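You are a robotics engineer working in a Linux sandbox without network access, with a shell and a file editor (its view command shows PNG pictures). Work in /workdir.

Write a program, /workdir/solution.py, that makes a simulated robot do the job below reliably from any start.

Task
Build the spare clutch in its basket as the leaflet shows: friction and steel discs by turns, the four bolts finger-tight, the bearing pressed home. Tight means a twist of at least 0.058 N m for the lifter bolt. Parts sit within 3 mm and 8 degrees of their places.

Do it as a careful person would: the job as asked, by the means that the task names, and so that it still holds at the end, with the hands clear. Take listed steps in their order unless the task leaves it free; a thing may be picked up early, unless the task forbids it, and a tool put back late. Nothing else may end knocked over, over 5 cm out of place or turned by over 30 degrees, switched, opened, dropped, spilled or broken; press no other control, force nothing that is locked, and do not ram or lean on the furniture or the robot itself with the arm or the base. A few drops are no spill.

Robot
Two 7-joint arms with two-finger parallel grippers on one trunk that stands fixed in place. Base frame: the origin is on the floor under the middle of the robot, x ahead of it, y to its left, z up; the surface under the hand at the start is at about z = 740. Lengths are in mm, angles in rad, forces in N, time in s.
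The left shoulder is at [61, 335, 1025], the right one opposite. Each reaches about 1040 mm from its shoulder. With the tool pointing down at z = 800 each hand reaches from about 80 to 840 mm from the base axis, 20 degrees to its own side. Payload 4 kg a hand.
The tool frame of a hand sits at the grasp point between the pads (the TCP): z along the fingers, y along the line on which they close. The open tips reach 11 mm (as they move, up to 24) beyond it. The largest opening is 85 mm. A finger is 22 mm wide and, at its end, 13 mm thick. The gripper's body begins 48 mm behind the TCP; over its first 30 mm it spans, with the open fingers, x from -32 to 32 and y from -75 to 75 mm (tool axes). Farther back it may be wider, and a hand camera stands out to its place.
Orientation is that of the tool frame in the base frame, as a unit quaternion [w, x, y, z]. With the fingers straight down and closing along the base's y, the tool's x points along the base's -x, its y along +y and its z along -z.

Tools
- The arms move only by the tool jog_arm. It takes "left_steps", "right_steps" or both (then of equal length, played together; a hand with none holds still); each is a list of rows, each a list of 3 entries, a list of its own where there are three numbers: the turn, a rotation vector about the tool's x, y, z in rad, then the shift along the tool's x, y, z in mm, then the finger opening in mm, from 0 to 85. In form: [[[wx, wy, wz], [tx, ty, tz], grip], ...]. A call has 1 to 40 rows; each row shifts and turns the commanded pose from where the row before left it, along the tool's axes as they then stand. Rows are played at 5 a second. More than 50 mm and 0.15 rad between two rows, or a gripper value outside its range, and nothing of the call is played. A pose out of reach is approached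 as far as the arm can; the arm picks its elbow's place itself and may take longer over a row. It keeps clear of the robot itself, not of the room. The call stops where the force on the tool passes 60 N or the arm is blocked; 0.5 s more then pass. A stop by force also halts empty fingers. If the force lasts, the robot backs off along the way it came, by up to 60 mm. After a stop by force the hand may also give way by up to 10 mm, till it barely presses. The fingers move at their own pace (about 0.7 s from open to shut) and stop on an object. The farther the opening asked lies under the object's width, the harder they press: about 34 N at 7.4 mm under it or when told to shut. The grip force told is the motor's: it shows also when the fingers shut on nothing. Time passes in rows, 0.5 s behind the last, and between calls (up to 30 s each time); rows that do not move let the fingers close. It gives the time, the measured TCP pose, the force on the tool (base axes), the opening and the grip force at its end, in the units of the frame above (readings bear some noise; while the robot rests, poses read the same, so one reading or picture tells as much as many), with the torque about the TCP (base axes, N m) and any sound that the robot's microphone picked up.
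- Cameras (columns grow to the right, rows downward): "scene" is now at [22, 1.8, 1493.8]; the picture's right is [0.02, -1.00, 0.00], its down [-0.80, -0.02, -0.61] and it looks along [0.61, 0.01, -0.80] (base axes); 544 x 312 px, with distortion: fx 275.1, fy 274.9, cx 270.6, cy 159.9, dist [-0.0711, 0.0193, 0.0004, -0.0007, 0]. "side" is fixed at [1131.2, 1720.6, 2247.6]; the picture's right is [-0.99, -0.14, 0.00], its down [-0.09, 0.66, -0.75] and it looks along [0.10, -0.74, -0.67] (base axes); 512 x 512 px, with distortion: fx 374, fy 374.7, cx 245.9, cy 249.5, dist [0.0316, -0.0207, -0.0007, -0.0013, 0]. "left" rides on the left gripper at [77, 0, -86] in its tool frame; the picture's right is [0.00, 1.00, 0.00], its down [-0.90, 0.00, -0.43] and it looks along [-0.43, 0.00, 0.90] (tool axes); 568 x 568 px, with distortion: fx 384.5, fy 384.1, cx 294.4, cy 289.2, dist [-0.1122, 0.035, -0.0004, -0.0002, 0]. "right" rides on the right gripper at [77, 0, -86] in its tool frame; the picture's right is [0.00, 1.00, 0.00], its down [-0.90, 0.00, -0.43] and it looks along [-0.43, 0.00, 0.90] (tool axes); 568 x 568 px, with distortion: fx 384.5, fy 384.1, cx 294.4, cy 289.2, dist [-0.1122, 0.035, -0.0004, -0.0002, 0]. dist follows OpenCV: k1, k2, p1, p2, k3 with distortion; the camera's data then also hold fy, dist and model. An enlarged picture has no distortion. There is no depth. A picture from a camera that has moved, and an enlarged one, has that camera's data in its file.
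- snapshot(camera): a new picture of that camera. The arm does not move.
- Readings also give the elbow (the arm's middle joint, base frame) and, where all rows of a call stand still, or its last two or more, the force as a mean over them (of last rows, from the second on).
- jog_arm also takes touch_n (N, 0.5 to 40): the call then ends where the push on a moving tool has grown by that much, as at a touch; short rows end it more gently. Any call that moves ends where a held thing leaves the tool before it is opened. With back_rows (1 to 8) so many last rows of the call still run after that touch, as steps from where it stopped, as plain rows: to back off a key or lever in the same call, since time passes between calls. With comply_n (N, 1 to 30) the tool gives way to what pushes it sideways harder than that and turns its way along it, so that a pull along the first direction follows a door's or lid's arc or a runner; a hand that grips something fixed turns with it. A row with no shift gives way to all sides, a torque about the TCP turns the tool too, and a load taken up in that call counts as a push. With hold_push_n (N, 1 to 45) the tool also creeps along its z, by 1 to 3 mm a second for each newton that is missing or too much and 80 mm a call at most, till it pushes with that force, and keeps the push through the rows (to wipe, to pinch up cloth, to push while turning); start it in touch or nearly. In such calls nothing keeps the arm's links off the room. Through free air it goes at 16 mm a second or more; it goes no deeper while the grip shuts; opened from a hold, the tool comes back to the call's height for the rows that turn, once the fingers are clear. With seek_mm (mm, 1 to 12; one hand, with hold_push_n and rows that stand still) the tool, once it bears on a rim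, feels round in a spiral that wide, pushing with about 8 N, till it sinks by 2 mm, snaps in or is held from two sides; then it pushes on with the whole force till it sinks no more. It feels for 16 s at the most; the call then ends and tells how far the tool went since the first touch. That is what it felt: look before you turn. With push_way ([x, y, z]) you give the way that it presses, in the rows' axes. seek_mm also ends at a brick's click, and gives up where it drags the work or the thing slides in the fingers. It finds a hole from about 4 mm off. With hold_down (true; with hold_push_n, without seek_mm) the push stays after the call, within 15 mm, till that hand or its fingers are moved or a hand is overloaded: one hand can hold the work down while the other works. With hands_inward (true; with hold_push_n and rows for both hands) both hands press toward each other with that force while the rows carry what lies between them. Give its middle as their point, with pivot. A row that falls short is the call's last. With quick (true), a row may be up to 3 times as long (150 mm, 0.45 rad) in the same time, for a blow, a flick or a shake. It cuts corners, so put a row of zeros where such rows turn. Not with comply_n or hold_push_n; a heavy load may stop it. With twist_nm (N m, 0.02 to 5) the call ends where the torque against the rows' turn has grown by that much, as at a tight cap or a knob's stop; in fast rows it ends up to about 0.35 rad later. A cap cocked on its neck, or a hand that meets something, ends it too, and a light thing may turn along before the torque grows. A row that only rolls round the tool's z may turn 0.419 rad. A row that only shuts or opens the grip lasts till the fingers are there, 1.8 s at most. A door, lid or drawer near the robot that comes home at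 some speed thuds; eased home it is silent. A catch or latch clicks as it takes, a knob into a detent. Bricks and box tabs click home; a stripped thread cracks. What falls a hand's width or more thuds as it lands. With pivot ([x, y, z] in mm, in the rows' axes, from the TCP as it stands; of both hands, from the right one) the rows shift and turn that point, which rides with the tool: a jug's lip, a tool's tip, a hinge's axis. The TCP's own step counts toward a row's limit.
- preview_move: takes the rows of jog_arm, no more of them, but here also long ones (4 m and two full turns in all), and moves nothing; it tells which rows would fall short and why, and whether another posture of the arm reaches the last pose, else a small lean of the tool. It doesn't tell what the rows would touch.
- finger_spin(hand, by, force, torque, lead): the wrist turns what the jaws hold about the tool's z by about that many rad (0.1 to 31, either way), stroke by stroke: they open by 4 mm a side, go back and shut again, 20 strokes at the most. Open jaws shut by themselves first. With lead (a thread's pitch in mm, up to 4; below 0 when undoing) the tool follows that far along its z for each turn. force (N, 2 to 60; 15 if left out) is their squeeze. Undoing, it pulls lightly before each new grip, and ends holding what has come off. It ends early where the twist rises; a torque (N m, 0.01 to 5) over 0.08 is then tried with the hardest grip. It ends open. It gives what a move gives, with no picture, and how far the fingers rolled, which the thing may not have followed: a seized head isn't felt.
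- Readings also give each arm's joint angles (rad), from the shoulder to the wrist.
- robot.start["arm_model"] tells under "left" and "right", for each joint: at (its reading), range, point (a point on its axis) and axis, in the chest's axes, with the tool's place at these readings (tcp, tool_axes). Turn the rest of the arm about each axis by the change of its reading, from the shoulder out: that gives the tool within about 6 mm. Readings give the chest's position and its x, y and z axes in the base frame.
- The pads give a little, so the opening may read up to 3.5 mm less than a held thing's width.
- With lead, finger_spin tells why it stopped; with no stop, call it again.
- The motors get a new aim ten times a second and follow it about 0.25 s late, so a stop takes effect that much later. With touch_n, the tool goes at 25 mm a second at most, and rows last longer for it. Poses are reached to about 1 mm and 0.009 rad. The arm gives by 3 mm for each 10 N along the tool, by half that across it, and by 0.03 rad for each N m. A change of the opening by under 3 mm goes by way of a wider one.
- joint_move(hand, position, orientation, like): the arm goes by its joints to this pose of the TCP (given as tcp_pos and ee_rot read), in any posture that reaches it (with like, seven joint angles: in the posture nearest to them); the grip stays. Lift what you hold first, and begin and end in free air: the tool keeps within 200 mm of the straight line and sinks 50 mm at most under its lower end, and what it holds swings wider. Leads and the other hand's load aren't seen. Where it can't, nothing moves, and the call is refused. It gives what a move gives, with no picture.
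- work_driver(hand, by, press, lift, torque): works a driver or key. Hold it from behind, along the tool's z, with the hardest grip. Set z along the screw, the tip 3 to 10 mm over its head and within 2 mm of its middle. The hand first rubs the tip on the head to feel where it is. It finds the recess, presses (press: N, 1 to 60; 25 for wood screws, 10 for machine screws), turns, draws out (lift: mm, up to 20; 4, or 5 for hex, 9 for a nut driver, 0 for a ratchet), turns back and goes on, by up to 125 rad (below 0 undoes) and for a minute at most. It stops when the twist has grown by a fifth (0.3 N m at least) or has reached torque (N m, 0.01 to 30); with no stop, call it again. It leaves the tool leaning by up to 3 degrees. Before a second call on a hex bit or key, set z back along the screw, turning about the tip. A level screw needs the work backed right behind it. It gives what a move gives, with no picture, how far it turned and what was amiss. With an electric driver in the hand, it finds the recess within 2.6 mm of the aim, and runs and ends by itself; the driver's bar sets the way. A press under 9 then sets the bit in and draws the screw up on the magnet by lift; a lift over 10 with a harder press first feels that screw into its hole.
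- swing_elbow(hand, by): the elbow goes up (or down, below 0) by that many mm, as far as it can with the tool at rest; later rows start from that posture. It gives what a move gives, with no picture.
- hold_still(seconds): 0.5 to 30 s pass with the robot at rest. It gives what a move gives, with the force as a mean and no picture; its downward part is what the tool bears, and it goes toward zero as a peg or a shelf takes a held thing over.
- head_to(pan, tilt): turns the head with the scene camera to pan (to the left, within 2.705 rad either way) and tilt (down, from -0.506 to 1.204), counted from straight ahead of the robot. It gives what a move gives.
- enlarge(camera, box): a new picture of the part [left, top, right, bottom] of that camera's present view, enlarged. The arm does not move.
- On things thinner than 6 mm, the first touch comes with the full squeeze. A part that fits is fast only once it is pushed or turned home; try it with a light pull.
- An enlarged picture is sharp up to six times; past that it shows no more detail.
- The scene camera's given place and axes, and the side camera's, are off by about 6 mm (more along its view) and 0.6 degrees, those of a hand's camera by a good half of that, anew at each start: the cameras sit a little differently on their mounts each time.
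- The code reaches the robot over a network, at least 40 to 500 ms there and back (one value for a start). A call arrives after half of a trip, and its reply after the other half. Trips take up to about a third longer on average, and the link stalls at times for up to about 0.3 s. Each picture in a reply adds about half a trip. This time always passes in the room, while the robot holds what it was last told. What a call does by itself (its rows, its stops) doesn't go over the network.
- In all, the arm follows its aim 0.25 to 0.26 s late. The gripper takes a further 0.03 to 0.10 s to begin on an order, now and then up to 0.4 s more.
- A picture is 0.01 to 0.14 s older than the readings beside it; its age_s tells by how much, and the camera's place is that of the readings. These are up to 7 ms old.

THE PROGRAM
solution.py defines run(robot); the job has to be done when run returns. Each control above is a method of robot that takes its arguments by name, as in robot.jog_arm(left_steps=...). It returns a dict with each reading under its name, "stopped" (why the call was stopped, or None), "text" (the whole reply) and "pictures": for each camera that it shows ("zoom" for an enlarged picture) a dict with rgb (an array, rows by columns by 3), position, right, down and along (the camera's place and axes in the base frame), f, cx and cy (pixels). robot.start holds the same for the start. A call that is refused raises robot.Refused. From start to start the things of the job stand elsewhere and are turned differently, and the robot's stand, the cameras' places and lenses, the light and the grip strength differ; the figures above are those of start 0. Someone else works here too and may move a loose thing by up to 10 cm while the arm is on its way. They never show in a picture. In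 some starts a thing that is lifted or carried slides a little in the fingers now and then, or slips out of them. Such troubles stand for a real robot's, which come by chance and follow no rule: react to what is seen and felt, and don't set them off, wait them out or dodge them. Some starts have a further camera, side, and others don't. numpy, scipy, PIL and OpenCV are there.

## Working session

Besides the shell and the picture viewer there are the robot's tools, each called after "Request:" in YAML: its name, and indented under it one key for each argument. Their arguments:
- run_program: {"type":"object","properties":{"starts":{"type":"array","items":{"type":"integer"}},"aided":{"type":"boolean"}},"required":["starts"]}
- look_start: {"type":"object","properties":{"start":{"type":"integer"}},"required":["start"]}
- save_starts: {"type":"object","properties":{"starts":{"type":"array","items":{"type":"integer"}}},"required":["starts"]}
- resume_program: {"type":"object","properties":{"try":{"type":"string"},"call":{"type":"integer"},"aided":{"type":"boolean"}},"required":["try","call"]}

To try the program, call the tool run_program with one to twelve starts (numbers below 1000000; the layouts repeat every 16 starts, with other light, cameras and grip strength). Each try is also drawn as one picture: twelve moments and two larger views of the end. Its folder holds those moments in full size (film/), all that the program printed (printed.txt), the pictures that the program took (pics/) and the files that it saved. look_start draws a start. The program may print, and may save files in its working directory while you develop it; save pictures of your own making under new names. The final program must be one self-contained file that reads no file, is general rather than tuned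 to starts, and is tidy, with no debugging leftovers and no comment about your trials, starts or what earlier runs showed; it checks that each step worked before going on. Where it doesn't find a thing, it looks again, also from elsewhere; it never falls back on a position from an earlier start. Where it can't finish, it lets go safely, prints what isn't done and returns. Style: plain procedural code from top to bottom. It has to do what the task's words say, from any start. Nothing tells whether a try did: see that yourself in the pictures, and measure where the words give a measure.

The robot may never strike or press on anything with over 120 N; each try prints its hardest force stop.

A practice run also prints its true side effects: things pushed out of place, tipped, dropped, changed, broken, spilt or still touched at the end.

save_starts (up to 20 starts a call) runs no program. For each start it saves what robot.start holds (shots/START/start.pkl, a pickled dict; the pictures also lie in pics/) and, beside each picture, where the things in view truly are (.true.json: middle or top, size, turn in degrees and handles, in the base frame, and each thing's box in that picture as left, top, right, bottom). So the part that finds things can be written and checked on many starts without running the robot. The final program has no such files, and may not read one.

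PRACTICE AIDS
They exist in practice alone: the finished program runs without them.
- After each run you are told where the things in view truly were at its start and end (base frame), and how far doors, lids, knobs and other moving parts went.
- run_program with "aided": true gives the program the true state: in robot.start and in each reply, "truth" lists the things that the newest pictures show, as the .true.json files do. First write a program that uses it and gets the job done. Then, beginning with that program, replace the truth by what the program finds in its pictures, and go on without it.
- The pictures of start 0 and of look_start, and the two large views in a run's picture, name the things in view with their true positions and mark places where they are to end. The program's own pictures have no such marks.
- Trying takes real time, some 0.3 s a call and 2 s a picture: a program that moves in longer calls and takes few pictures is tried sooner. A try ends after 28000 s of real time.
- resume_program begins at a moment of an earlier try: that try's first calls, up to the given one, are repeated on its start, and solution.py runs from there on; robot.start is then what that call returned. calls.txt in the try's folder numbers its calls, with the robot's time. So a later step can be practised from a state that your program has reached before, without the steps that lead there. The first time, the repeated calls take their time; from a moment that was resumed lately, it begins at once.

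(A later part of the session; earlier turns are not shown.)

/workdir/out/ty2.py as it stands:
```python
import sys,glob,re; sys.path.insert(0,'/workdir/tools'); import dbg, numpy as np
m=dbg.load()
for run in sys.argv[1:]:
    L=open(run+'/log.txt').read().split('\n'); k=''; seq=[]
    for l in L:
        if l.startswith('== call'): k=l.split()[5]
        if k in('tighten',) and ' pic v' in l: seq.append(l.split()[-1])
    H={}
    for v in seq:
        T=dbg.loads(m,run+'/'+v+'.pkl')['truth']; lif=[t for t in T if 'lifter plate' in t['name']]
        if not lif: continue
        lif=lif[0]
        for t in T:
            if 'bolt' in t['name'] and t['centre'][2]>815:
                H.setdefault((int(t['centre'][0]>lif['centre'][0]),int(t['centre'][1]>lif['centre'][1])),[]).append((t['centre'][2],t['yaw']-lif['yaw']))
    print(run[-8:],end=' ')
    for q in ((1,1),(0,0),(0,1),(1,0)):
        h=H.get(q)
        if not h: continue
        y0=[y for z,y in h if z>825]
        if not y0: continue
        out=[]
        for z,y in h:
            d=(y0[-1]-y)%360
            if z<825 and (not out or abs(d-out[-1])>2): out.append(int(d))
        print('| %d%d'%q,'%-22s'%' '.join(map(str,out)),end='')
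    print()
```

Request:
run_program:
  starts: [114,116,118,119,122,123,140,141,142,143,144,150]
  aided: true

```text
start 114: the program ran to its end; ended at 1985 s after 740 calls; force stops 0; side effects: none; picture: runs/029_start114/film.png
truly, at the start (base frame, mm): four-post plate middle [432.0, -104.0, 760.0], turned -82.0 degrees; friction disc middle [585.0, 390.0, 753.0], turned -68.0 degrees; plain steel disc middle [417.0, 386.0, 753.0], turned -96.0 degrees; friction disc middle [585.0, 245.0, 753.0], turned -62.0 degrees; plain steel disc middle [416.0, 251.0, 753.0], turned -89.0 degrees; friction disc middle [585.0, 100.0, 753.0], turned -56.0 degrees; clutch centre middle [575.0, -96.0, 752.0], turned -108.0 degrees; lifter plate middle [506.0, -428.0, 744.0], turned 48.0 degrees; clutch spring middle [510.0, -192.0, 756.0], turned 86.0 degrees; clutch spring middle [379.0, -250.0, 756.0], turned 124.0 degrees; clutch spring middle [327.0, 1.0, 756.0], turned -59.0 degrees; clutch spring middle [634.0, -267.0, 756.0], turned 81.0 degrees; lifter bolt middle [319.0, -176.0, 751.0], turned 85.0 degrees; lifter bolt middle [376.0, -291.0, 751.0], turned -175.0 degrees; lifter bolt middle [460.0, -211.0, 751.0], turned 1.0 degrees; lifter bolt middle [547.0, -189.0, 751.0], turned -154.0 degrees
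truly, at the end (base frame, mm): four-post plate middle [435.0, 70.0, 798.0], turned -91.0 degrees; friction disc middle [435.0, 70.0, 793.0], turned -90.0 degrees; plain steel disc middle [435.0, 69.0, 791.0], turned -98.0 degrees; friction disc middle [435.0, 70.0, 789.0], turned -46.0 degrees; plain steel disc middle [436.0, 70.0, 787.0], turned -90.0 degrees; friction disc middle [435.0, 70.0, 784.0], turned -46.0 degrees; clutch centre middle [435.0, 70.0, 797.0], turned -91.0 degrees; lifter plate middle [435.0, 70.0, 820.0], turned 89.0 degrees; clutch spring middle [416.0, 89.0, 804.0], turned 105.0 degrees; clutch spring middle [416.0, 51.0, 804.0], turned 168.0 degrees; clutch spring middle [455.0, 89.0, 805.0], turned -48.0 degrees; clutch spring middle [454.0, 51.0, 805.0], turned 89.0 degrees; lifter bolt middle [454.0, 51.0, 823.0], turned 86.0 degrees; lifter bolt middle [416.0, 51.0, 823.0], turned -150.0 degrees; lifter bolt middle [454.0, 89.0, 823.0], turned 31.0 degrees; lifter bolt middle [416.0, 90.0, 823.0], turned 130.0 degrees
1981 The clutch is built.

start 116: the program ran to its end; ended at 2152 s after 787 calls; force stops 0; side effects: none; picture: runs/029_start116/film.png
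truly, at the start (base frame, mm): four-post plate middle [493.0, -112.0, 760.0], turned 176.0 degrees; friction disc middle [685.0, 340.0, 753.0], turned -68.0 degrees; plain steel disc middle [488.0, 337.0, 753.0], turned -93.0 degrees; friction disc middle [685.0, 195.0, 753.0], turned -62.0 degrees; plain steel disc middle [510.0, 178.0, 753.0], turned -95.0 degrees; friction disc middle [685.0, 50.0, 753.0], turned -56.0 degrees; clutch centre middle [641.0, -120.0, 752.0], turned -86.0 degrees; lifter plate middle [782.0, -290.0, 744.0], turned -76.0 degrees; clutch spring middle [560.0, -266.0, 756.0], turned -162.0 degrees; clutch spring middle [456.0, -416.0, 756.0], turned 165.0 degrees; clutch spring middle [722.0, -121.0, 756.0], turned 6.0 degrees; clutch spring middle [598.0, -228.0, 756.0], turned -171.0 degrees; lifter bolt middle [436.0, -219.0, 751.0], turned -113.0 degrees; lifter bolt middle [508.0, -469.0, 751.0], turned 98.0 degrees; lifter bolt middle [507.0, -317.0, 751.0], turned -46.0 degrees; lifter bolt middle [526.0, -217.0, 751.0], turned 157.0 degrees
truly, at the end (base frame, mm): four-post plate middle [536.0, 20.0, 798.0], turned 180.0 degrees; friction disc middle [535.0, 20.0, 793.0], turned -91.0 degrees; plain steel disc middle [535.0, 20.0, 791.0], turned -153.0 degrees; friction disc middle [535.0, 20.0, 789.0], turned -46.0 degrees; plain steel disc middle [536.0, 20.0, 787.0], turned -96.0 degrees; friction disc middle [535.0, 20.0, 784.0], turned -46.0 degrees; clutch centre middle [535.0, 20.0, 797.0], turned -90.0 degrees; lifter plate middle [536.0, 20.0, 820.0], turned -90.0 degrees; clutch spring middle [517.0, 1.0, 805.0], turned -167.0 degrees; clutch spring middle [555.0, 1.0, 804.0], turned -176.0 degrees; clutch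 spring middle [554.0, 39.0, 805.0], turned 44.0 degrees; clutch spring middle [517.0, 39.0, 805.0], turned 169.0 degrees; lifter bolt middle [555.0, 39.0, 823.0], turned -83.0 degrees; lifter bolt middle [555.0, 1.0, 823.0], turned 61.0 degrees; lifter bolt middle [516.0, 39.0, 823.0], turned -111.0 degrees; lifter bolt middle [516.0, 1.0, 823.0], turned 138.0 degrees
700 Trying again: dropped by the harness.
792 Trying again: dropped by the harness.
2148 The clutch is built.

start 118: the program ran to its end; ended at 2348 s after 1080 calls; force stops 0; side effects: none; picture: runs/029_start118/film.png
truly, at the start (base frame, mm): four-post plate middle [572.0, -211.0, 760.0], turned 72.0 degrees; friction disc middle [735.0, 290.0, 753.0], turned -68.0 degrees; plain steel disc middle [564.0, 301.0, 753.0], turned -88.0 degrees; friction disc middle [735.0, 145.0, 753.0], turned -62.0 degrees; plain steel disc middle [536.0, 119.0, 748.0], turned -90.0 degrees; friction disc middle [735.0, 0.0, 753.0], turned -56.0 degrees; clutch centre middle [739.0, -179.0, 752.0], turned -111.0 degrees; lifter plate middle [695.0, -301.0, 744.0], turned -146.0 degrees; clutch spring middle [556.0, -518.0, 756.0], turned -115.0 degrees; clutch spring middle [476.0, -109.0, 756.0], turned 9.0 degrees; clutch spring middle [685.0, -462.0, 756.0], turned -70.0 degrees; clutch spring middle [567.0, -334.0, 756.0], turned -152.0 degrees; lifter bolt middle [510.0, -369.0, 751.0], turned -64.0 degrees; lifter bolt middle [619.0, -316.0, 751.0], turned 7.0 degrees; lifter bolt middle [684.0, -366.0, 751.0], turned 22.0 degrees; lifter bolt middle [705.0, -325.0, 750.0], turned -77.0 degrees
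truly, at the end (base frame, mm): four-post plate middle [585.0, -29.0, 798.0], turned 87.0 degrees; friction disc middle [585.0, -30.0, 793.0], turned -91.0 degrees; plain steel disc middle [585.0, -31.0, 791.0], turned -89.0 degrees; friction disc middle [585.0, -30.0, 789.0], turned -46.0 degrees; plain steel disc middle [584.0, -30.0, 786.0], turned -59.0 degrees; friction disc middle [585.0, -30.0, 784.0], turned -46.0 degrees; clutch centre middle [585.0, -30.0, 796.0], turned -92.0 degrees; lifter plate middle [585.0, -29.0, 819.0], turned -94.0 degrees; clutch spring middle [604.0, -49.0, 804.0], turned -76.0 degrees; clutch spring middle [605.0, -11.0, 804.0], turned -23.0 degrees; clutch spring middle [565.0, -48.0, 804.0], turned -73.0 degrees; clutch spring middle [567.0, -9.0, 804.0], turned -126.0 degrees; lifter bolt middle [603.0, -50.0, 822.0], turned -1.0 degrees; lifter bolt middle [565.0, -48.0, 822.0], turned 139.0 degrees; lifter bolt middle [567.0, -9.0, 822.0], turned 105.0 degrees; lifter bolt middle [605.0, -11.0, 822.0], turned 40.0 degrees
2344 The clutch is built.

start 119: the program ran to its end; ended at 2554 s after 973 calls; force stops 0; side effects: none; picture: runs/029_start119/film.png
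truly, at the start (base frame, mm): four-post plate middle [509.0, -163.0, 760.0], turned -174.0 degrees; friction disc middle [685.0, 340.0, 753.0], turned -68.0 degrees; plain steel disc middle [511.0, 368.0, 753.0], turned -85.0 degrees; friction disc middle [685.0, 195.0, 753.0], turned -62.0 degrees; plain steel disc middle [523.0, 179.0, 753.0], turned -87.0 degrees; friction disc middle [685.0, 50.0, 753.0], turned -56.0 degrees; clutch centre middle [662.0, -141.0, 752.0], turned -119.0 degrees; lifter plate middle [642.0, -284.0, 744.0], turned -44.0 degrees; clutch spring middle [748.0, -284.0, 756.0], turned -129.0 degrees; clutch spring middle [471.0, -477.0, 756.0], turned 78.0 degrees; clutch spring middle [813.0, -258.0, 756.0], turned 94.0 degrees; clutch spring middle [708.0, -373.0, 756.0], turned -145.0 degrees; lifter bolt middle [579.0, -286.0, 751.0], turned 69.0 degrees; lifter bolt middle [507.0, -253.0, 751.0], turned 68.0 degrees; lifter bolt middle [467.0, -247.0, 751.0], turned 0.0 degrees; lifter bolt middle [466.0, -323.0, 751.0], turned -44.0 degrees
truly, at the end (base frame, mm): four-post plate middle [535.0, 20.0, 798.0], turned 177.0 degrees; friction disc middle [535.0, 20.0, 793.0], turned -136.0 degrees; plain steel disc middle [535.0, 19.0, 791.0], turned -100.0 degrees; friction disc middle [535.0, 20.0, 789.0], turned -46.0 degrees; plain steel disc middle [535.0, 21.0, 786.0], turned -105.0 degrees; friction disc middle [535.0, 20.0, 784.0], turned -46.0 degrees; clutch centre middle [535.0, 20.0, 796.0], turned -91.0 degrees; lifter plate middle [535.0, 21.0, 819.0], turned 88.0 degrees; clutch spring middle [516.0, 40.0, 804.0], turned -117.0 degrees; clutch spring middle [515.0, 2.0, 804.0], turned 146.0 degrees; clutch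 spring middle [554.0, 39.0, 804.0], turned 119.0 degrees; lifter bolt middle [515.0, 2.0, 822.0], turned -152.0 degrees; lifter bolt middle [555.0, 39.0, 823.0], turned -74.0 degrees; lifter bolt middle [517.0, 40.0, 822.0], turned 147.0 degrees; lifter bolt middle [553.0, 0.0, 822.0], turned 52.0 degrees; orange ball bearing middle [535.0, 21.0, 822.0], turned -49.0 degrees
376 Trying again: the left arm was stopped on its way (stopped (left hand): the held thing left the tool; the commanded pose is now the measured one).
739 Trying again: the right arm was stopped on its way (stopped (right hand): the held thing left the tool; the commanded pose is now the measured one).
891 Trying again: the bolt is not where it was.
2486 Trying again: the right hand was stopped as it rose (stopped in row 6 (right hand): the held thing left the tool; the commanded pose is now the measured one).
2550 The clutch is built.

start 122: the program ran to its end; ended at 2355 s after 1030 calls; force stops 0; side effects: none; picture: runs/029_start122/film.png
truly, at the start (base frame, mm): four-post plate middle [353.0, -110.0, 760.0], turned -87.0 degrees; friction disc middle [497.0, 422.0, 751.0], turned -63.0 degrees; plain steel disc middle [285.0, 403.0, 753.0], turned -86.0 degrees; friction disc middle [485.0, 245.0, 753.0], turned -62.0 degrees; plain steel disc middle [313.0, 219.0, 753.0], turned -89.0 degrees; friction disc middle [485.0, 100.0, 753.0], turned -56.0 degrees; clutch centre middle [488.0, -103.0, 752.0], turned -1.0 degrees; lifter plate middle [636.0, -212.0, 744.0], turned 146.0 degrees; clutch spring middle [250.0, -227.0, 756.0], turned -98.0 degrees; clutch spring middle [570.0, -251.0, 756.0], turned 9.0 degrees; clutch spring middle [287.0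, -370.0, 756.0], turned 127.0 degrees; clutch spring middle [235.0, 94.0, 756.0], turned 152.0 degrees; lifter bolt middle [315.0, -221.0, 751.0], turned 48.0 degrees; orange ball bearing middle [418.0, -238.0, 744.0], turned -67.0 degrees; clutch leaflet middle [674.0, 70.0, 873.0], turned -90.0 degrees
truly, at the end (base frame, mm): four-post plate middle [334.0, 70.0, 798.0], turned -104.0 degrees; friction disc middle [335.0, 70.0, 793.0], turned -136.0 degrees; plain steel disc middle [335.0, 70.0, 791.0], turned 176.0 degrees; friction disc middle [335.0, 70.0, 789.0], turned -136.0 degrees; plain steel disc middle [334.0, 70.0, 787.0], turned -88.0 degrees; friction disc middle [335.0, 70.0, 784.0], turned -46.0 degrees; clutch centre middle [475.0, -78.0, 752.0], turned -20.0 degrees; lifter plate middle [636.0, -212.0, 744.0], turned 146.0 degrees; clutch spring middle [250.0, -227.0, 756.0], turned -98.0 degrees; clutch spring middle [570.0, -251.0, 756.0], turned 9.0 degrees; clutch spring middle [287.0, -370.0, 756.0], turned 127.0 degrees; clutch spring middle [235.0, 94.0, 756.0], turned 152.0 degrees; lifter bolt middle [351.0, -292.0, 751.0], turned 124.0 degrees; lifter bolt middle [259.0, -174.0, 751.0], turned -116.0 degrees; lifter bolt middle [359.0, -241.0, 751.0], turned -139.0 degrees; lifter bolt middle [315.0, -221.0, 751.0], turned 48.0 degrees
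282 Trying again: the friction disc does not keep still in the fingers.
285 Letting go here: there is no room for the friction disc.
398 Trying again: the left arm was stopped on its way (stopped (left hand): the held thing left the tool; the commanded pose is now the measured one).
752 Trying again: the clutch centre does not go into its seat.
1034 Trying again: the clutch centre does not go into its seat.
2322 Stopped: no clutch centre is to be seen. Not done: clutch centre set, springs set, lifter plate set, bolts set, bolts tight, bearing pressed home.

start 123: the program ran to its end; ended at 2450 s after 912 calls; force stops 0; side effects: none; picture: runs/029_start123/film.png
truly, at the start (base frame, mm): four-post plate middle [477.0, -106.0, 760.0], turned -77.0 degrees; friction disc middle [661.0, 388.0, 753.0], turned -69.0 degrees; plain steel disc middle [459.0, 388.0, 753.0], turned -86.0 degrees; friction disc middle [635.0, 245.0, 753.0], turned -62.0 degrees; plain steel disc middle [471.0, 234.0, 753.0], turned -88.0 degrees; friction disc middle [635.0, 100.0, 753.0], turned -56.0 degrees; clutch centre middle [625.0, -83.0, 752.0], turned -102.0 degrees; lifter plate middle [633.0, -216.0, 744.0], turned -85.0 degrees; clutch spring middle [573.0, -189.0, 756.0], turned -40.0 degrees; clutch spring middle [570.0, -424.0, 756.0], turned -27.0 degrees; clutch spring middle [553.0, -269.0, 756.0], turned 79.0 degrees; clutch spring middle [633.0, -299.0, 756.0], turned 132.0 degrees; lifter bolt middle [507.0, -201.0, 751.0], turned -72.0 degrees; lifter bolt middle [416.0, -400.0, 751.0], turned -42.0 degrees; lifter bolt middle [617.0, -430.0, 751.0], turned -49.0 degrees; lifter bolt middle [427.0, -202.0, 751.0], turned 142.0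 degrees
truly, at the end (base frame, mm): four-post plate middle [485.0, 70.0, 798.0], turned -94.0 degrees; friction disc middle [485.0, 70.0, 793.0], turned -136.0 degrees; plain steel disc middle [485.0, 71.0, 791.0], turned -107.0 degrees; friction disc middle [485.0, 70.0, 788.0], turned -46.0 degrees; plain steel disc middle [485.0, 70.0, 786.0], turned -105.0 degrees; friction disc middle [485.0, 70.0, 784.0], turned -46.0 degrees; clutch centre middle [485.0, 70.0, 796.0], turned -92.0 degrees; lifter plate middle [485.0, 69.0, 819.0], turned -94.0 degrees; clutch spring middle [506.0, 88.0, 804.0], turned -33.0 degrees; clutch spring middle [465.0, 52.0, 804.0], turned 57.0 degrees; clutch spring middle [467.0, 90.0, 804.0], turned -161.0 degrees; lifter bolt middle [505.0, 87.0, 822.0], turned 102.0 degrees; lifter bolt middle [465.0, 52.0, 822.0], turned -1.0 degrees; lifter bolt middle [503.0, 49.0, 822.0], turned 132.0 degrees; lifter bolt middle [467.0, 90.0, 822.0], turned 108.0 degrees; orange ball bearing middle [485.0, 69.0, 822.0], turned 125.0 degrees
602 Trying again: the spring is not where it was.
756 Trying again: dropped by the harness.
916 Trying again: dropped by the harness.
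1011 Trying again: the right arm was stopped on its way (stopped (right hand): the held thing left the tool; the commanded pose is now the measured one).
2446 The clutch is built.

start 140: the program ran to its end; ended at 2691 s after 899 calls; force stops 0; side effects: none; picture: runs/029_start140/film.png
truly, at the start (base frame, mm): four-post plate middle [496.0, -165.0, 760.0], turned -99.0 degrees; friction disc middle [673.0, 335.0, 751.0], turned -68.0 degrees; plain steel disc middle [524.0, 272.0, 753.0], turned -89.0 degrees; friction disc middle [685.0, 145.0, 753.0], turned -62.0 degrees; plain steel disc middle [516.0, 136.0, 753.0], turned -90.0 degrees; friction disc middle [685.0, 0.0, 753.0], turned -56.0 degrees; clutch centre middle [662.0, -193.0, 752.0], turned -89.0 degrees; lifter plate middle [709.0, -437.0, 744.0], turned -144.0 degrees; clutch spring middle [520.0, -306.0, 756.0], turned 18.0 degrees; clutch spring middle [488.0, -459.0, 756.0], turned -171.0 degrees; clutch spring middle [758.0, -270.0, 756.0], turned -109.0 degrees; clutch spring middle [614.0, -502.0, 756.0], turned -149.0 degrees; lifter bolt middle [578.0, -243.0, 751.0], turned 174.0 degrees; lifter bolt middle [470.0, -272.0, 751.0], turned -164.0 degrees; lifter bolt middle [599.0, -366.0, 751.0], turned -171.0 degrees; lifter bolt middle [595.0, -415.0, 757.0], turned -90.0 degrees
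truly, at the end (base frame, mm): four-post plate middle [535.0, -30.0, 798.0], turned -91.0 degrees; friction disc middle [535.0, -30.0, 793.0], turned -90.0 degrees; plain steel disc middle [536.0, -31.0, 791.0], turned -76.0 degrees; friction disc middle [535.0, -30.0, 789.0], turned -46.0 degrees; plain steel disc middle [535.0, -30.0, 787.0], turned -89.0 degrees; friction disc middle [535.0, -30.0, 784.0], turned -46.0 degrees; clutch centre middle [535.0, -30.0, 797.0], turned -91.0 degrees; lifter plate middle [535.0, -30.0, 820.0], turned -91.0 degrees; clutch spring middle [554.0, -11.0, 804.0], turned -5.0 degrees; clutch spring middle [516.0, -11.0, 805.0], turned -95.0 degrees; clutch spring middle [516.0, -49.0, 804.0], turned -115.0 degrees; lifter bolt middle [517.0, -11.0, 823.0], turned 143.0 degrees; lifter bolt middle [555.0, -12.0, 823.0], turned 135.0 degrees; lifter bolt middle [516.0, -49.0, 823.0], turned -6.0 degrees; lifter bolt middle [554.0, -50.0, 823.0], turned -89.0 degrees; orange ball bearing middle [535.0, -30.0, 822.0], turned -124.0 degrees
688 Trying again: the right arm was stopped on its way (stopped (right hand): the held thing left the tool; the commanded pose is now the measured one).
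963 Trying again: dropped by the harness.
1155 Trying again: dropped by the harness.
2607 Trying again: the right hand was stopped as it rose (stopped in row 6 (right hand): the held thing left the tool; the commanded pose is now the measured one).
2686 The clutch is built.

start 141: the program ran to its end; ended at 2651 s after 1187 calls; force stops 0; side effects: none; picture: runs/029_start141/film.png
truly, at the start (base frame, mm): four-post plate middle [473.0, -112.0, 760.0], turned 15.0 degrees; friction disc middle [700.0, 395.0, 753.0], turned -68.0 degrees; plain steel disc middle [514.0, 388.0, 753.0], turned -82.0 degrees; friction disc middle [685.0, 245.0, 753.0], turned -62.0 degrees; plain steel disc middle [522.0, 249.0, 753.0], turned -87.0 degrees; friction disc middle [685.0, 100.0, 753.0], turned -56.0 degrees; clutch centre middle [691.0, -73.0, 752.0], turned -103.0 degrees; lifter plate middle [687.0, -261.0, 744.0], turned 20.0 degrees; clutch spring middle [481.0, -254.0, 756.0], turned 151.0 degrees; clutch spring middle [575.0, -209.0, 756.0], turned 165.0 degrees; clutch spring middle [501.0, -213.0, 756.0], turned -66.0 degrees; clutch spring middle [582.0, -440.0, 756.0], turned 30.0 degrees; lifter bolt middle [519.0, -410.0, 751.0], turned -53.0 degrees; lifter bolt middle [457.0, -359.0, 751.0], turned 177.0 degrees; lifter bolt middle [616.0, -287.0, 751.0], turned 115.0 degrees; lifter bolt middle [685.0, -182.0, 751.0], turned 36.0 degrees
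truly, at the end (base frame, mm): four-post plate middle [535.0, 70.0, 798.0], turned -3.0 degrees; friction disc middle [535.0, 70.0, 793.0], turned -136.0 degrees; plain steel disc middle [535.0, 71.0, 791.0], turned -82.0 degrees; friction disc middle [535.0, 70.0, 789.0], turned -46.0 degrees; plain steel disc middle [535.0, 71.0, 786.0], turned -154.0 degrees; friction disc middle [535.0, 70.0, 784.0], turned -46.0 degrees; clutch centre middle [535.0, 70.0, 796.0], turned -92.0 degrees; lifter plate middle [535.0, 70.0, 819.0], turned 86.0 degrees; clutch spring middle [515.0, 52.0, 804.0], turned 149.0 degrees; clutch spring middle [517.0, 90.0, 804.0], turned 158.0 degrees; clutch spring middle [555.0, 88.0, 804.0], turned -4.0 degrees; clutch spring middle [553.0, 50.0, 804.0], turned 86.0 degrees; lifter bolt middle [553.0, 50.0, 822.0], turned -27.0 degrees; lifter bolt middle [515.0, 52.0, 822.0], turned -82.0 degrees; lifter bolt middle [517.0, 90.0, 822.0], turned 163.0 degrees; lifter bolt middle [555.0, 88.0, 822.0], turned -16.0 degrees
240 Trying again: the left arm was stopped on its way (stopped (left hand): the held thing left the tool; the commanded pose is now the measured one).
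420 Trying again: the left arm was stopped on its way (stopped (left hand): the held thing left the tool; the commanded pose is now the measured one).
802 Trying again: dropped by the harness.
1054 Trying again: dropped by the harness.
2584 Trying again: the right arm was stopped on its way (stopped (right hand): the held thing left the tool; the commanded pose is now the measured one).
2646 The clutch is built.

start 142: the program ran to its end; ended at 2110 s after 786 calls; force stops 0; side effects: none; picture: runs/029_start142/film.png
truly, at the start (base frame, mm): four-post plate middle [525.0, -151.0, 760.0], turned -72.0 degrees; friction disc middle [685.0, 340.0, 753.0], turned -68.0 degrees; plain steel disc middle [523.0, 375.0, 752.0], turned -90.0 degrees; friction disc middle [685.0, 195.0, 753.0], turned -62.0 degrees; plain steel disc middle [517.0, 245.0, 753.0], turned -84.0 degrees; friction disc middle [685.0, 50.0, 753.0], turned -56.0 degrees; clutch centre middle [683.0, -117.0, 752.0], turned -100.0 degrees; lifter plate middle [725.0, -254.0, 744.0], turned 78.0 degrees; clutch spring middle [616.0, -253.0, 756.0], turned 40.0 degrees; clutch spring middle [594.0, -472.0, 756.0], turned 109.0 degrees; clutch spring middle [818.0, -360.0, 756.0], turned 144.0 degrees; clutch spring middle [531.0, -411.0, 756.0], turned 73.0 degrees; lifter bolt middle [505.0, -337.0, 751.0], turned -126.0 degrees; lifter bolt middle [537.0, -304.0, 751.0], turned -160.0 degrees; lifter bolt middle [555.0, -365.0, 757.0], turned -90.0 degrees; lifter bolt middle [742.0, -393.0, 751.0], turned 65.0 degrees
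truly, at the end (base frame, mm): four-post plate middle [535.0, 20.0, 798.0], turned -89.0 degrees; friction disc middle [535.0, 20.0, 793.0], turned -46.0 degrees; plain steel disc middle [535.0, 19.0, 791.0], turned -151.0 degrees; friction disc middle [535.0, 20.0, 789.0], turned -46.0 degrees; plain steel disc middle [535.0, 20.0, 787.0], turned -85.0 degrees; friction disc middle [535.0, 20.0, 784.0], turned -46.0 degrees; clutch centre middle [535.0, 20.0, 797.0], turned -88.0 degrees; lifter plate middle [535.0, 20.0, 820.0], turned 91.0 degrees; clutch spring middle [516.0, 38.0, 804.0], turned 117.0 degrees; clutch spring middle [517.0, 0.0, 804.0], turned -167.0 degrees; clutch spring middle [553.0, 39.0, 805.0], turned 79.0 degrees; lifter bolt middle [554.0, 40.0, 823.0], turned -39.0 degrees; lifter bolt middle [515.0, 39.0, 823.0], turned -164.0 degrees; lifter bolt middle [516.0, 1.0, 823.0], turned -70.0 degrees; lifter bolt middle [554.0, 1.0, 823.0], turned 165.0 degrees; orange ball bearing middle [535.0, 20.0, 822.0], turned 45.0 degrees
772 Trying again: dropped by the harness.
988 Trying again: dropped by the harness.
2106 The clutch is built.

start 143: the program ran to its end; ended at 2467 s after 1069 calls; force stops 0; side effects: none; picture: runs/029_start143/film.png
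truly, at the start (base frame, mm): four-post plate middle [455.0, -130.0, 760.0], turned -104.0 degrees; friction disc middle [659.0, 417.0, 750.0], turned -75.0 degrees; plain steel disc middle [467.0, 436.0, 749.0], turned -96.0 degrees; friction disc middle [618.0, 245.0, 753.0], turned -61.0 degrees; plain steel disc middle [457.0, 235.0, 753.0], turned -92.0 degrees; friction disc middle [635.0, 100.0, 753.0], turned -56.0 degrees; clutch centre middle [643.0, -68.0, 752.0], turned -75.0 degrees; lifter plate middle [663.0, -309.0, 744.0], turned 101.0 degrees; clutch spring middle [448.0, -42.0, 756.0], turned 176.0 degrees; clutch spring middle [661.0, -382.0, 756.0], turned -150.0 degrees; clutch spring middle [697.0, -169.0, 756.0], turned -130.0 degrees; clutch spring middle [765.0, -206.0, 756.0], turned 119.0 degrees; lifter bolt middle [473.0, -223.0, 751.0], turned -43.0 degrees; lifter bolt middle [438.0, -392.0, 751.0], turned 79.0 degrees; lifter bolt middle [603.0, -233.0, 751.0], turned 48.0 degrees; lifter bolt middle [550.0, -334.0, 756.0], turned -162.0 degrees
truly, at the end (base frame, mm): four-post plate middle [485.0, 70.0, 798.0], turned -94.0 degrees; friction disc middle [485.0, 70.0, 793.0], turned -134.0 degrees; plain steel disc middle [485.0, 69.0, 791.0], turned 173.0 degrees; friction disc middle [485.0, 70.0, 789.0], turned -44.0 degrees; plain steel disc middle [486.0, 69.0, 786.0], turned -76.0 degrees; friction disc middle [485.0, 70.0, 784.0], turned -44.0 degrees; clutch centre middle [485.0, 70.0, 796.0], turned -92.0 degrees; lifter plate middle [484.0, 70.0, 819.0], turned 176.0 degrees; clutch spring middle [505.0, 88.0, 804.0], turned -114.0 degrees; clutch spring middle [467.0, 90.0, 804.0], turned -118.0 degrees; clutch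 spring middle [465.0, 52.0, 804.0], turned 156.0 degrees; lifter bolt middle [505.0, 88.0, 822.0], turned 95.0 degrees; lifter bolt middle [465.0, 52.0, 822.0], turned 154.0 degrees; lifter bolt middle [467.0, 90.0, 822.0], turned 86.0 degrees; lifter bolt middle [503.0, 50.0, 822.0], turned -39.0 degrees; orange ball bearing middle [484.0, 70.0, 822.0], turned 131.0 degrees
2463 The clutch is built.

start 144: the program ran to its end; ended at 2002 s after 782 calls; force stops 0; side effects: none; picture: runs/029_start144/film.png
truly, at the start (base frame, mm): four-post plate middle [485.0, -167.0, 760.0], turned -17.0 degrees; friction disc middle [685.0, 340.0, 753.0], turned -68.0 degrees; plain steel disc middle [509.0, 388.0, 749.0], turned -80.0 degrees; friction disc middle [685.0, 195.0, 753.0], turned -62.0 degrees; plain steel disc middle [506.0, 178.0, 753.0], turned -91.0 degrees; friction disc middle [685.0, 50.0, 753.0], turned -56.0 degrees; clutch centre middle [643.0, -123.0, 752.0], turned 21.0 degrees; lifter plate middle [786.0, -278.0, 744.0], turned -130.0 degrees; clutch spring middle [492.0, -268.0, 756.0], turned -57.0 degrees; clutch spring middle [682.0, -256.0, 756.0], turned 116.0 degrees; clutch spring middle [434.0, -307.0, 756.0], turned 55.0 degrees; clutch spring middle [707.0, -408.0, 756.0], turned 109.0 degrees; lifter bolt middle [424.0, -397.0, 751.0], turned 94.0 degrees; lifter bolt middle [505.0, -428.0, 751.0], turned 153.0 degrees; lifter bolt middle [640.0, -391.0, 751.0], turned 147.0 degrees; lifter bolt middle [582.0, -275.0, 751.0], turned 124.0 degrees
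truly, at the end (base frame, mm): four-post plate middle [535.0, 20.0, 798.0], turned 2.0 degrees; friction disc middle [535.0, 20.0, 793.0], turned -136.0 degrees; plain steel disc middle [535.0, 19.0, 787.0], turned -169.0 degrees; friction disc middle [535.0, 20.0, 789.0], turned -46.0 degrees; plain steel disc middle [534.0, 20.0, 791.0], turned -76.0 degrees; friction disc middle [535.0, 20.0, 784.0], turned -45.0 degrees; clutch centre middle [535.0, 20.0, 797.0], turned 2.0 degrees; lifter plate middle [535.0, 20.0, 820.0], turned -88.0 degrees; clutch spring middle [553.0, 40.0, 805.0], turned -65.0 degrees; clutch spring middle [515.0, 39.0, 805.0], turned -151.0 degrees; clutch spring middle [516.0, 0.0, 805.0], turned 34.0 degrees; lifter bolt middle [555.0, 1.0, 823.0], turned 110.0 degrees; lifter bolt middle [517.0, 0.0, 823.0], turned 168.0 degrees; lifter bolt middle [515.0, 38.0, 823.0], turned 172.0 degrees; lifter bolt middle [554.0, 39.0, 823.0], turned 142.0 degrees; orange ball bearing middle [535.0, 20.0, 822.0], turned -179.0 degrees
235 Trying again: the left arm was stopped on its way (stopped (left hand): the held thing left the tool; the commanded pose is now the measured one).
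311 Trying again: the left arm was stopped on its way (stopped (left hand): the held thing left the tool; the commanded pose is now the measured one).
426 Trying again: the left hand was stopped as it rose (stopped in row 5 (left hand): the held thing left the tool; the commanded pose is now the measured one).
1999 The clutch is built.

start 150: the program ran to its end; ended at 2491 s after 995 calls; force stops 0; side effects: none; picture: runs/029_start150/film.png
truly, at the start (base frame, mm): four-post plate middle [572.0, -211.0, 760.0], turned 72.0 degrees; friction disc middle [735.0, 290.0, 753.0], turned -68.0 degrees; plain steel disc middle [564.0, 301.0, 753.0], turned -88.0 degrees; friction disc middle [735.0, 145.0, 753.0], turned -62.0 degrees; plain steel disc middle [536.0, 119.0, 748.0], turned -90.0 degrees; friction disc middle [735.0, 0.0, 753.0], turned -56.0 degrees; clutch centre middle [739.0, -179.0, 752.0], turned -111.0 degrees; lifter plate middle [695.0, -301.0, 744.0], turned -146.0 degrees; clutch spring middle [556.0, -518.0, 756.0], turned -115.0 degrees; clutch spring middle [476.0, -109.0, 756.0], turned 9.0 degrees; clutch spring middle [684.0, -462.0, 756.0], turned -70.0 degrees; clutch spring middle [567.0, -334.0, 756.0], turned -152.0 degrees; lifter bolt middle [510.0, -369.0, 751.0], turned -64.0 degrees; lifter bolt middle [618.0, -316.0, 751.0], turned 7.0 degrees; lifter bolt middle [684.0, -366.0, 751.0], turned 22.0 degrees; lifter bolt middle [705.0, -326.0, 750.0], turned -77.0 degrees
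truly, at the end (base frame, mm): four-post plate middle [585.0, -30.0, 798.0], turned 85.0 degrees; friction disc middle [585.0, -30.0, 793.0], turned -136.0 degrees; plain steel disc middle [585.0, -29.0, 791.0], turned -105.0 degrees; friction disc middle [585.0, -30.0, 788.0], turned -46.0 degrees; plain steel disc middle [585.0, -31.0, 786.0], turned -137.0 degrees; friction disc middle [585.0, -30.0, 784.0], turned -46.0 degrees; clutch centre middle [585.0, -30.0, 796.0], turned -94.0 degrees; lifter plate middle [584.0, -31.0, 819.0], turned -96.0 degrees; clutch spring middle [605.0, -13.0, 804.0], turned -31.0 degrees; clutch spring middle [564.0, -48.0, 804.0], turned -89.0 degrees; clutch spring middle [567.0, -10.0, 804.0], turned -155.0 degrees; lifter bolt middle [602.0, -51.0, 822.0], turned -127.0 degrees; lifter bolt middle [567.0, -10.0, 822.0], turned -25.0 degrees; lifter bolt middle [564.0, -48.0, 822.0], turned 81.0 degrees; lifter bolt middle [605.0, -13.0, 822.0], turned 13.0 degrees; orange ball bearing middle [584.0, -31.0, 821.0], turned 134.0 degrees
331 Trying again: the left arm was stopped on its way (stopped (left hand): the held thing left the tool; the commanded pose is now the measured one).
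536 Trying again: the right arm was stopped on its way (stopped (right hand): the held thing left the tool; the commanded pose is now the measured one).
894 Trying again: dropped by the harness.
947 Trying again: the bolt has slipped.
1063 Trying again: dropped by the harness.
2487 The clutch is built.
```

```bash
cd /workdir && for s in 118 141 143 116 119 140 144 114 142 123 150; do echo "--- $s $(grep VARIANT runs/029_start$s/log.txt)"; grep -h "SPIN\|SNUG\|REST" runs/029_start$s/log.txt | sed -e 's/  spin -> SPIN /S/; s/  snug -> SNUG /N/; s/ (.*)//; s/REST /R/; s/ F[0-9]* ratio /\//; s/ q7.*//; s/ w[0-9.]*$//' | tr '\n' '|'; echo; done; sed -i "s/if k in('tighten',)/if k in('tighten','work_bolt')/" out/ty2.py; OMP_NUM_THREADS=1 python out/ty2.py runs/029_start{118,141,143,116,119,140,144,114,142,123,150}
```

```text
--- 118 VARIANT 118 (8, 0.04) []
S1847|S1881|S1537|S1940|Ninf F21|R0.018/0.0009|Ninf F21|R0.037/0.0018|Ninf F21|R0.010/0.0005|Ninf F21|R0.050/0.0025|S22|S42|S36|S2|N6 F21|R0.078/0.0038|N12 F21|R0.087/0.0042|N42 F21|R0.033/0.0016|N18 F21|R0.092/0.0044|N12 F21|R0.088/0.0043|N12 F21|R0.083/0.0040|N12 F21|R0.073/0.0035|N6 F21|R0.077/0.0037|
--- 141 VARIANT 141 (8, 0.04) [1, 0, 1]
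S1494|S1916|S1921|S1936|Ninf F24|R0.045/0.0019|Ninf F24|R0.040/0.0017|Ninf F24|R0.047/0.0020|Ninf F24|R0.048/0.0021|S12|S22|S2|S2|N6 F24|R0.100/0.0043|N6 F24|R0.113/0.0046|N30 F24|R0.055/0.0023|N24 F23|R0.075/0.0032|N6 F24|R0.122/0.0051|N12 F24|R0.087/0.0036|N18 F24|R0.060/0.0025|N6 F24|R0.110/0.0046|
--- 143 VARIANT 143 (8, 0.04) []
S1893|S1921|S1972|S1581|Ninf F20|R0.045/0.0023|Ninf F20|R0.050/0.0025|Ninf F20|R0.040/0.0020|Ninf F20|R0.040/0.0020|S73|S379|S2|S18|N18 F20|R0.043/0.0022|N12 F19|R0.068/0.0034|N30 F20|R0.048/0.0024|N24 F20|R0.050/0.0025|N6 F20|R0.102/0.0051|N6 F20|R0.080/0.0040|N12 F20|R0.048/0.0024|N18 F20|R0.052/0.0026|
--- 116 VARIANT 116 (4, 0.02) [1, 0, 1]
S1792|S1393|S1801|S1766|N18 F23|R0.058/0.0026|N48 F23|R0.047/0.0021|N6 F23|R0.095/0.0042|N78 F23|R0.058/0.0026|N24 F22|R0.045/0.0019|N24 F23|R0.052/0.0023|N12 F23|R0.105/0.0045|N24 F23|R0.045/0.0019|
--- 119 VARIANT 119 (4, 0.02) []
S1786|S1442|S1844|S1842|Ninf F22|R0.012/0.0005|Ninf F21|R0.010/0.0005|Ninf F22|R-0.008/-0.0004|Ninf F21|R0.017/0.0008|S42|S47|S41|S106|N6 F22|R0.102/0.0047|N12 F22|R0.082/0.0037|N6 F22|R0.082/0.0037|N24 F22|R0.052/0.0023|
--- 140 VARIANT 140 (4, 0.02) [1, 0, 1]
S1782|S1756|S1789|S1354|N78 F42|R0.093/0.0023|N96 F41|R0.075/0.0018|N12 F41|R0.117/0.0028|N144 F41|R0.085/0.0021|N18 F41|R0.093/0.0023|N24 F40|R0.080/0.0020|N12 F40|R0.095/0.0023|N24 F41|R0.105/0.0025|
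--- 144 VARIANT 144 (4, 0.02) []
S1462|S1872|S1743|S935|N6 F22|R0.093/0.0044|N6 F22|R0.098/0.0045|N30 F22|R0.042/0.0019|Ninf F22|R0.015/0.0007|S782|N6 F22|R0.110/0.0052|N6 F22|R0.103/0.0047|N18 F21|R0.045/0.0021|N18 F21|R0.035/0.0016|
--- 114 VARIANT 114 (15, 0.03) []
S1794|S1860|S1835|S1387|N24 F25|R0.065/0.0026|N6 F25|R0.080/0.0032|N42 F25|R0.065/0.0026|N36 F25|R0.060/0.0024|N18 F25|R0.050/0.0020|N12 F25|R0.113/0.0047|N12 F24|R0.058/0.0023|N18 F25|R0.055/0.0022|
--- 142 VARIANT 142 (15, 0.03) [1, 0, 1]
S1814|S1840|S1826|S1372|N18 F25|R0.067/0.0027|N6 F25|R0.112/0.0045|N48 F25|R0.050/0.0020|N36 F24|R0.060/0.0024|N12 F24|R0.072/0.0029|N12 F25|R0.082/0.0033|N18 F25|R0.070/0.0028|N18 F25|R0.040/0.0016|
--- 123 VARIANT 123 (6, 0.01) [1, 0, 1]
S23|S211|S136|S23|S1971|S1880|S1945|S1649|N54 F25|R0.085/0.0034|N90 F25|R0.060/0.0024|N66 F25|R0.060/0.0024|N90 F25|R0.048/0.0020|N6 F25|R0.107/0.0043|N18 F25|R0.112/0.0044|N18 F25|R0.057/0.0024|N12 F25|R0.068/0.0028|
--- 150 VARIANT 150 (6, 0.01) [1, 0, 1]
S389|S20|S81|S91|S1603|S1988|S1645|S1993|N36 F38|R0.170/0.0044|N108 F39|R0.127/0.0032|N108 F39|R0.097/0.0025|N96 F39|R0.082/0.0021|N6 F39|R0.123/0.0032|N6 F39|R0.180/0.0046|N18 F39|R0.093/0.0024|N18 F38|R0.077/0.0020|
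start118 | 11 55 50 203 225         | 00 78 72 224 278         | 01 101 82 229 258 281    | 10 141 282 290 298       
start141 | 11 66 215 228            | 00 138 282 305           | 01 161 313 320 340 344   | 10 170 311 318 338       
start143 | 11 120 117 262 288       | 00 150 293 335           | 01 173 318 330 342       | 10 147 287 303 315 319   
start116 | 11 359 10 22             | 00 310 345 356           | 01 24                    | 10 331 34 44             
start119 | 11 5 153 207             | 00 24 169 223            | 01 60 206 260            | 10 57 204 330 335        
start140 | 11 350 50 58             | 00 321 35 50             | 01 12 15                 | 10 299 68 73             
start144 | 11 40                    | 00 75                    | 01 316 338               | 10 70                    
start114 | 11 26                    | 00 61                    | 01 48 77                 | 10 310 330               
start142 | 11 22                    | 00 54                    | 01 44 76                 | 10 309 329               
start123 | 11 219 260               | 00 95 165 174            | 01 193 243 246           | 10 264 333               
start150 | 11 232 260               | 00 278 16                | 01 225 315               | 10 250 328               
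```

```bash
cd /workdir && grep -n "^== call\|PRINT\|TROUBLE" runs/029_start122/log.txt | cut -c1-200
```

```text
3:== call 0 t0 cpu4 calibrate 
31:== call 21 t56 cpu15 calibrate 
59:== call 42 t112 cpu27 install PLATE
95:== call 63 t154 cpu31 install FRICTION
131:== call 84 t195 cpu37 install STEEL
170:== call 107 t239 cpu46 install FRICTION
204:  TROUBLE in line_up the friction disc does not keep still in the fingers
205:PRINT Trying again: the friction disc does not keep still in the fingers.
207:  TROUBLE in put_aside there is no room for the friction disc
208:PRINT Letting go here: there is no room for the friction disc.
250:== call 153 t359 cpu81 install STEEL
274:  TROUBLE in travel the left arm was stopped on its way (stopped (left hand): the held thing left the tool; the commanded pose is now the measured one)
275:PRINT Trying again: the left arm was stopped on its way (stopped (left hand): the held thing left the tool; the commanded pose is now the measured one).
329:== call 199 t480 cpu120 install FRICTION
370:== call 224 t538 cpu135 install CENTRE
547:  TROUBLE in set_down the clutch centre does not go into its seat
548:PRINT Trying again: the clutch centre does not go into its seat.
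735:  TROUBLE in set_down the clutch centre does not go into its seat
736:PRINT Trying again: the clutch centre does not go into its seat.
921:  TROUBLE in set_down the clutch centre does not go into its seat
922:PRINT Trying again: the clutch centre does not go into its seat.
1107:  TROUBLE in set_down the clutch centre does not go into its seat
1108:PRINT Trying again: the clutch centre does not go into its seat.
1293:  TROUBLE in set_down the clutch centre does not go into its seat
1294:PRINT Trying again: the clutch centre does not go into its seat.
1480:  TROUBLE in set_down the clutch centre does not go into its seat
1481:PRINT Trying again: the clutch centre does not go into its seat.
1660:  TROUBLE in find no clutch centre is to be seen
1661:PRINT Stopped: no clutch centre is to be seen. Not done: clutch centre set, springs set, lifter plate set, bolts set, bolts tight, bearing pressed home.
```

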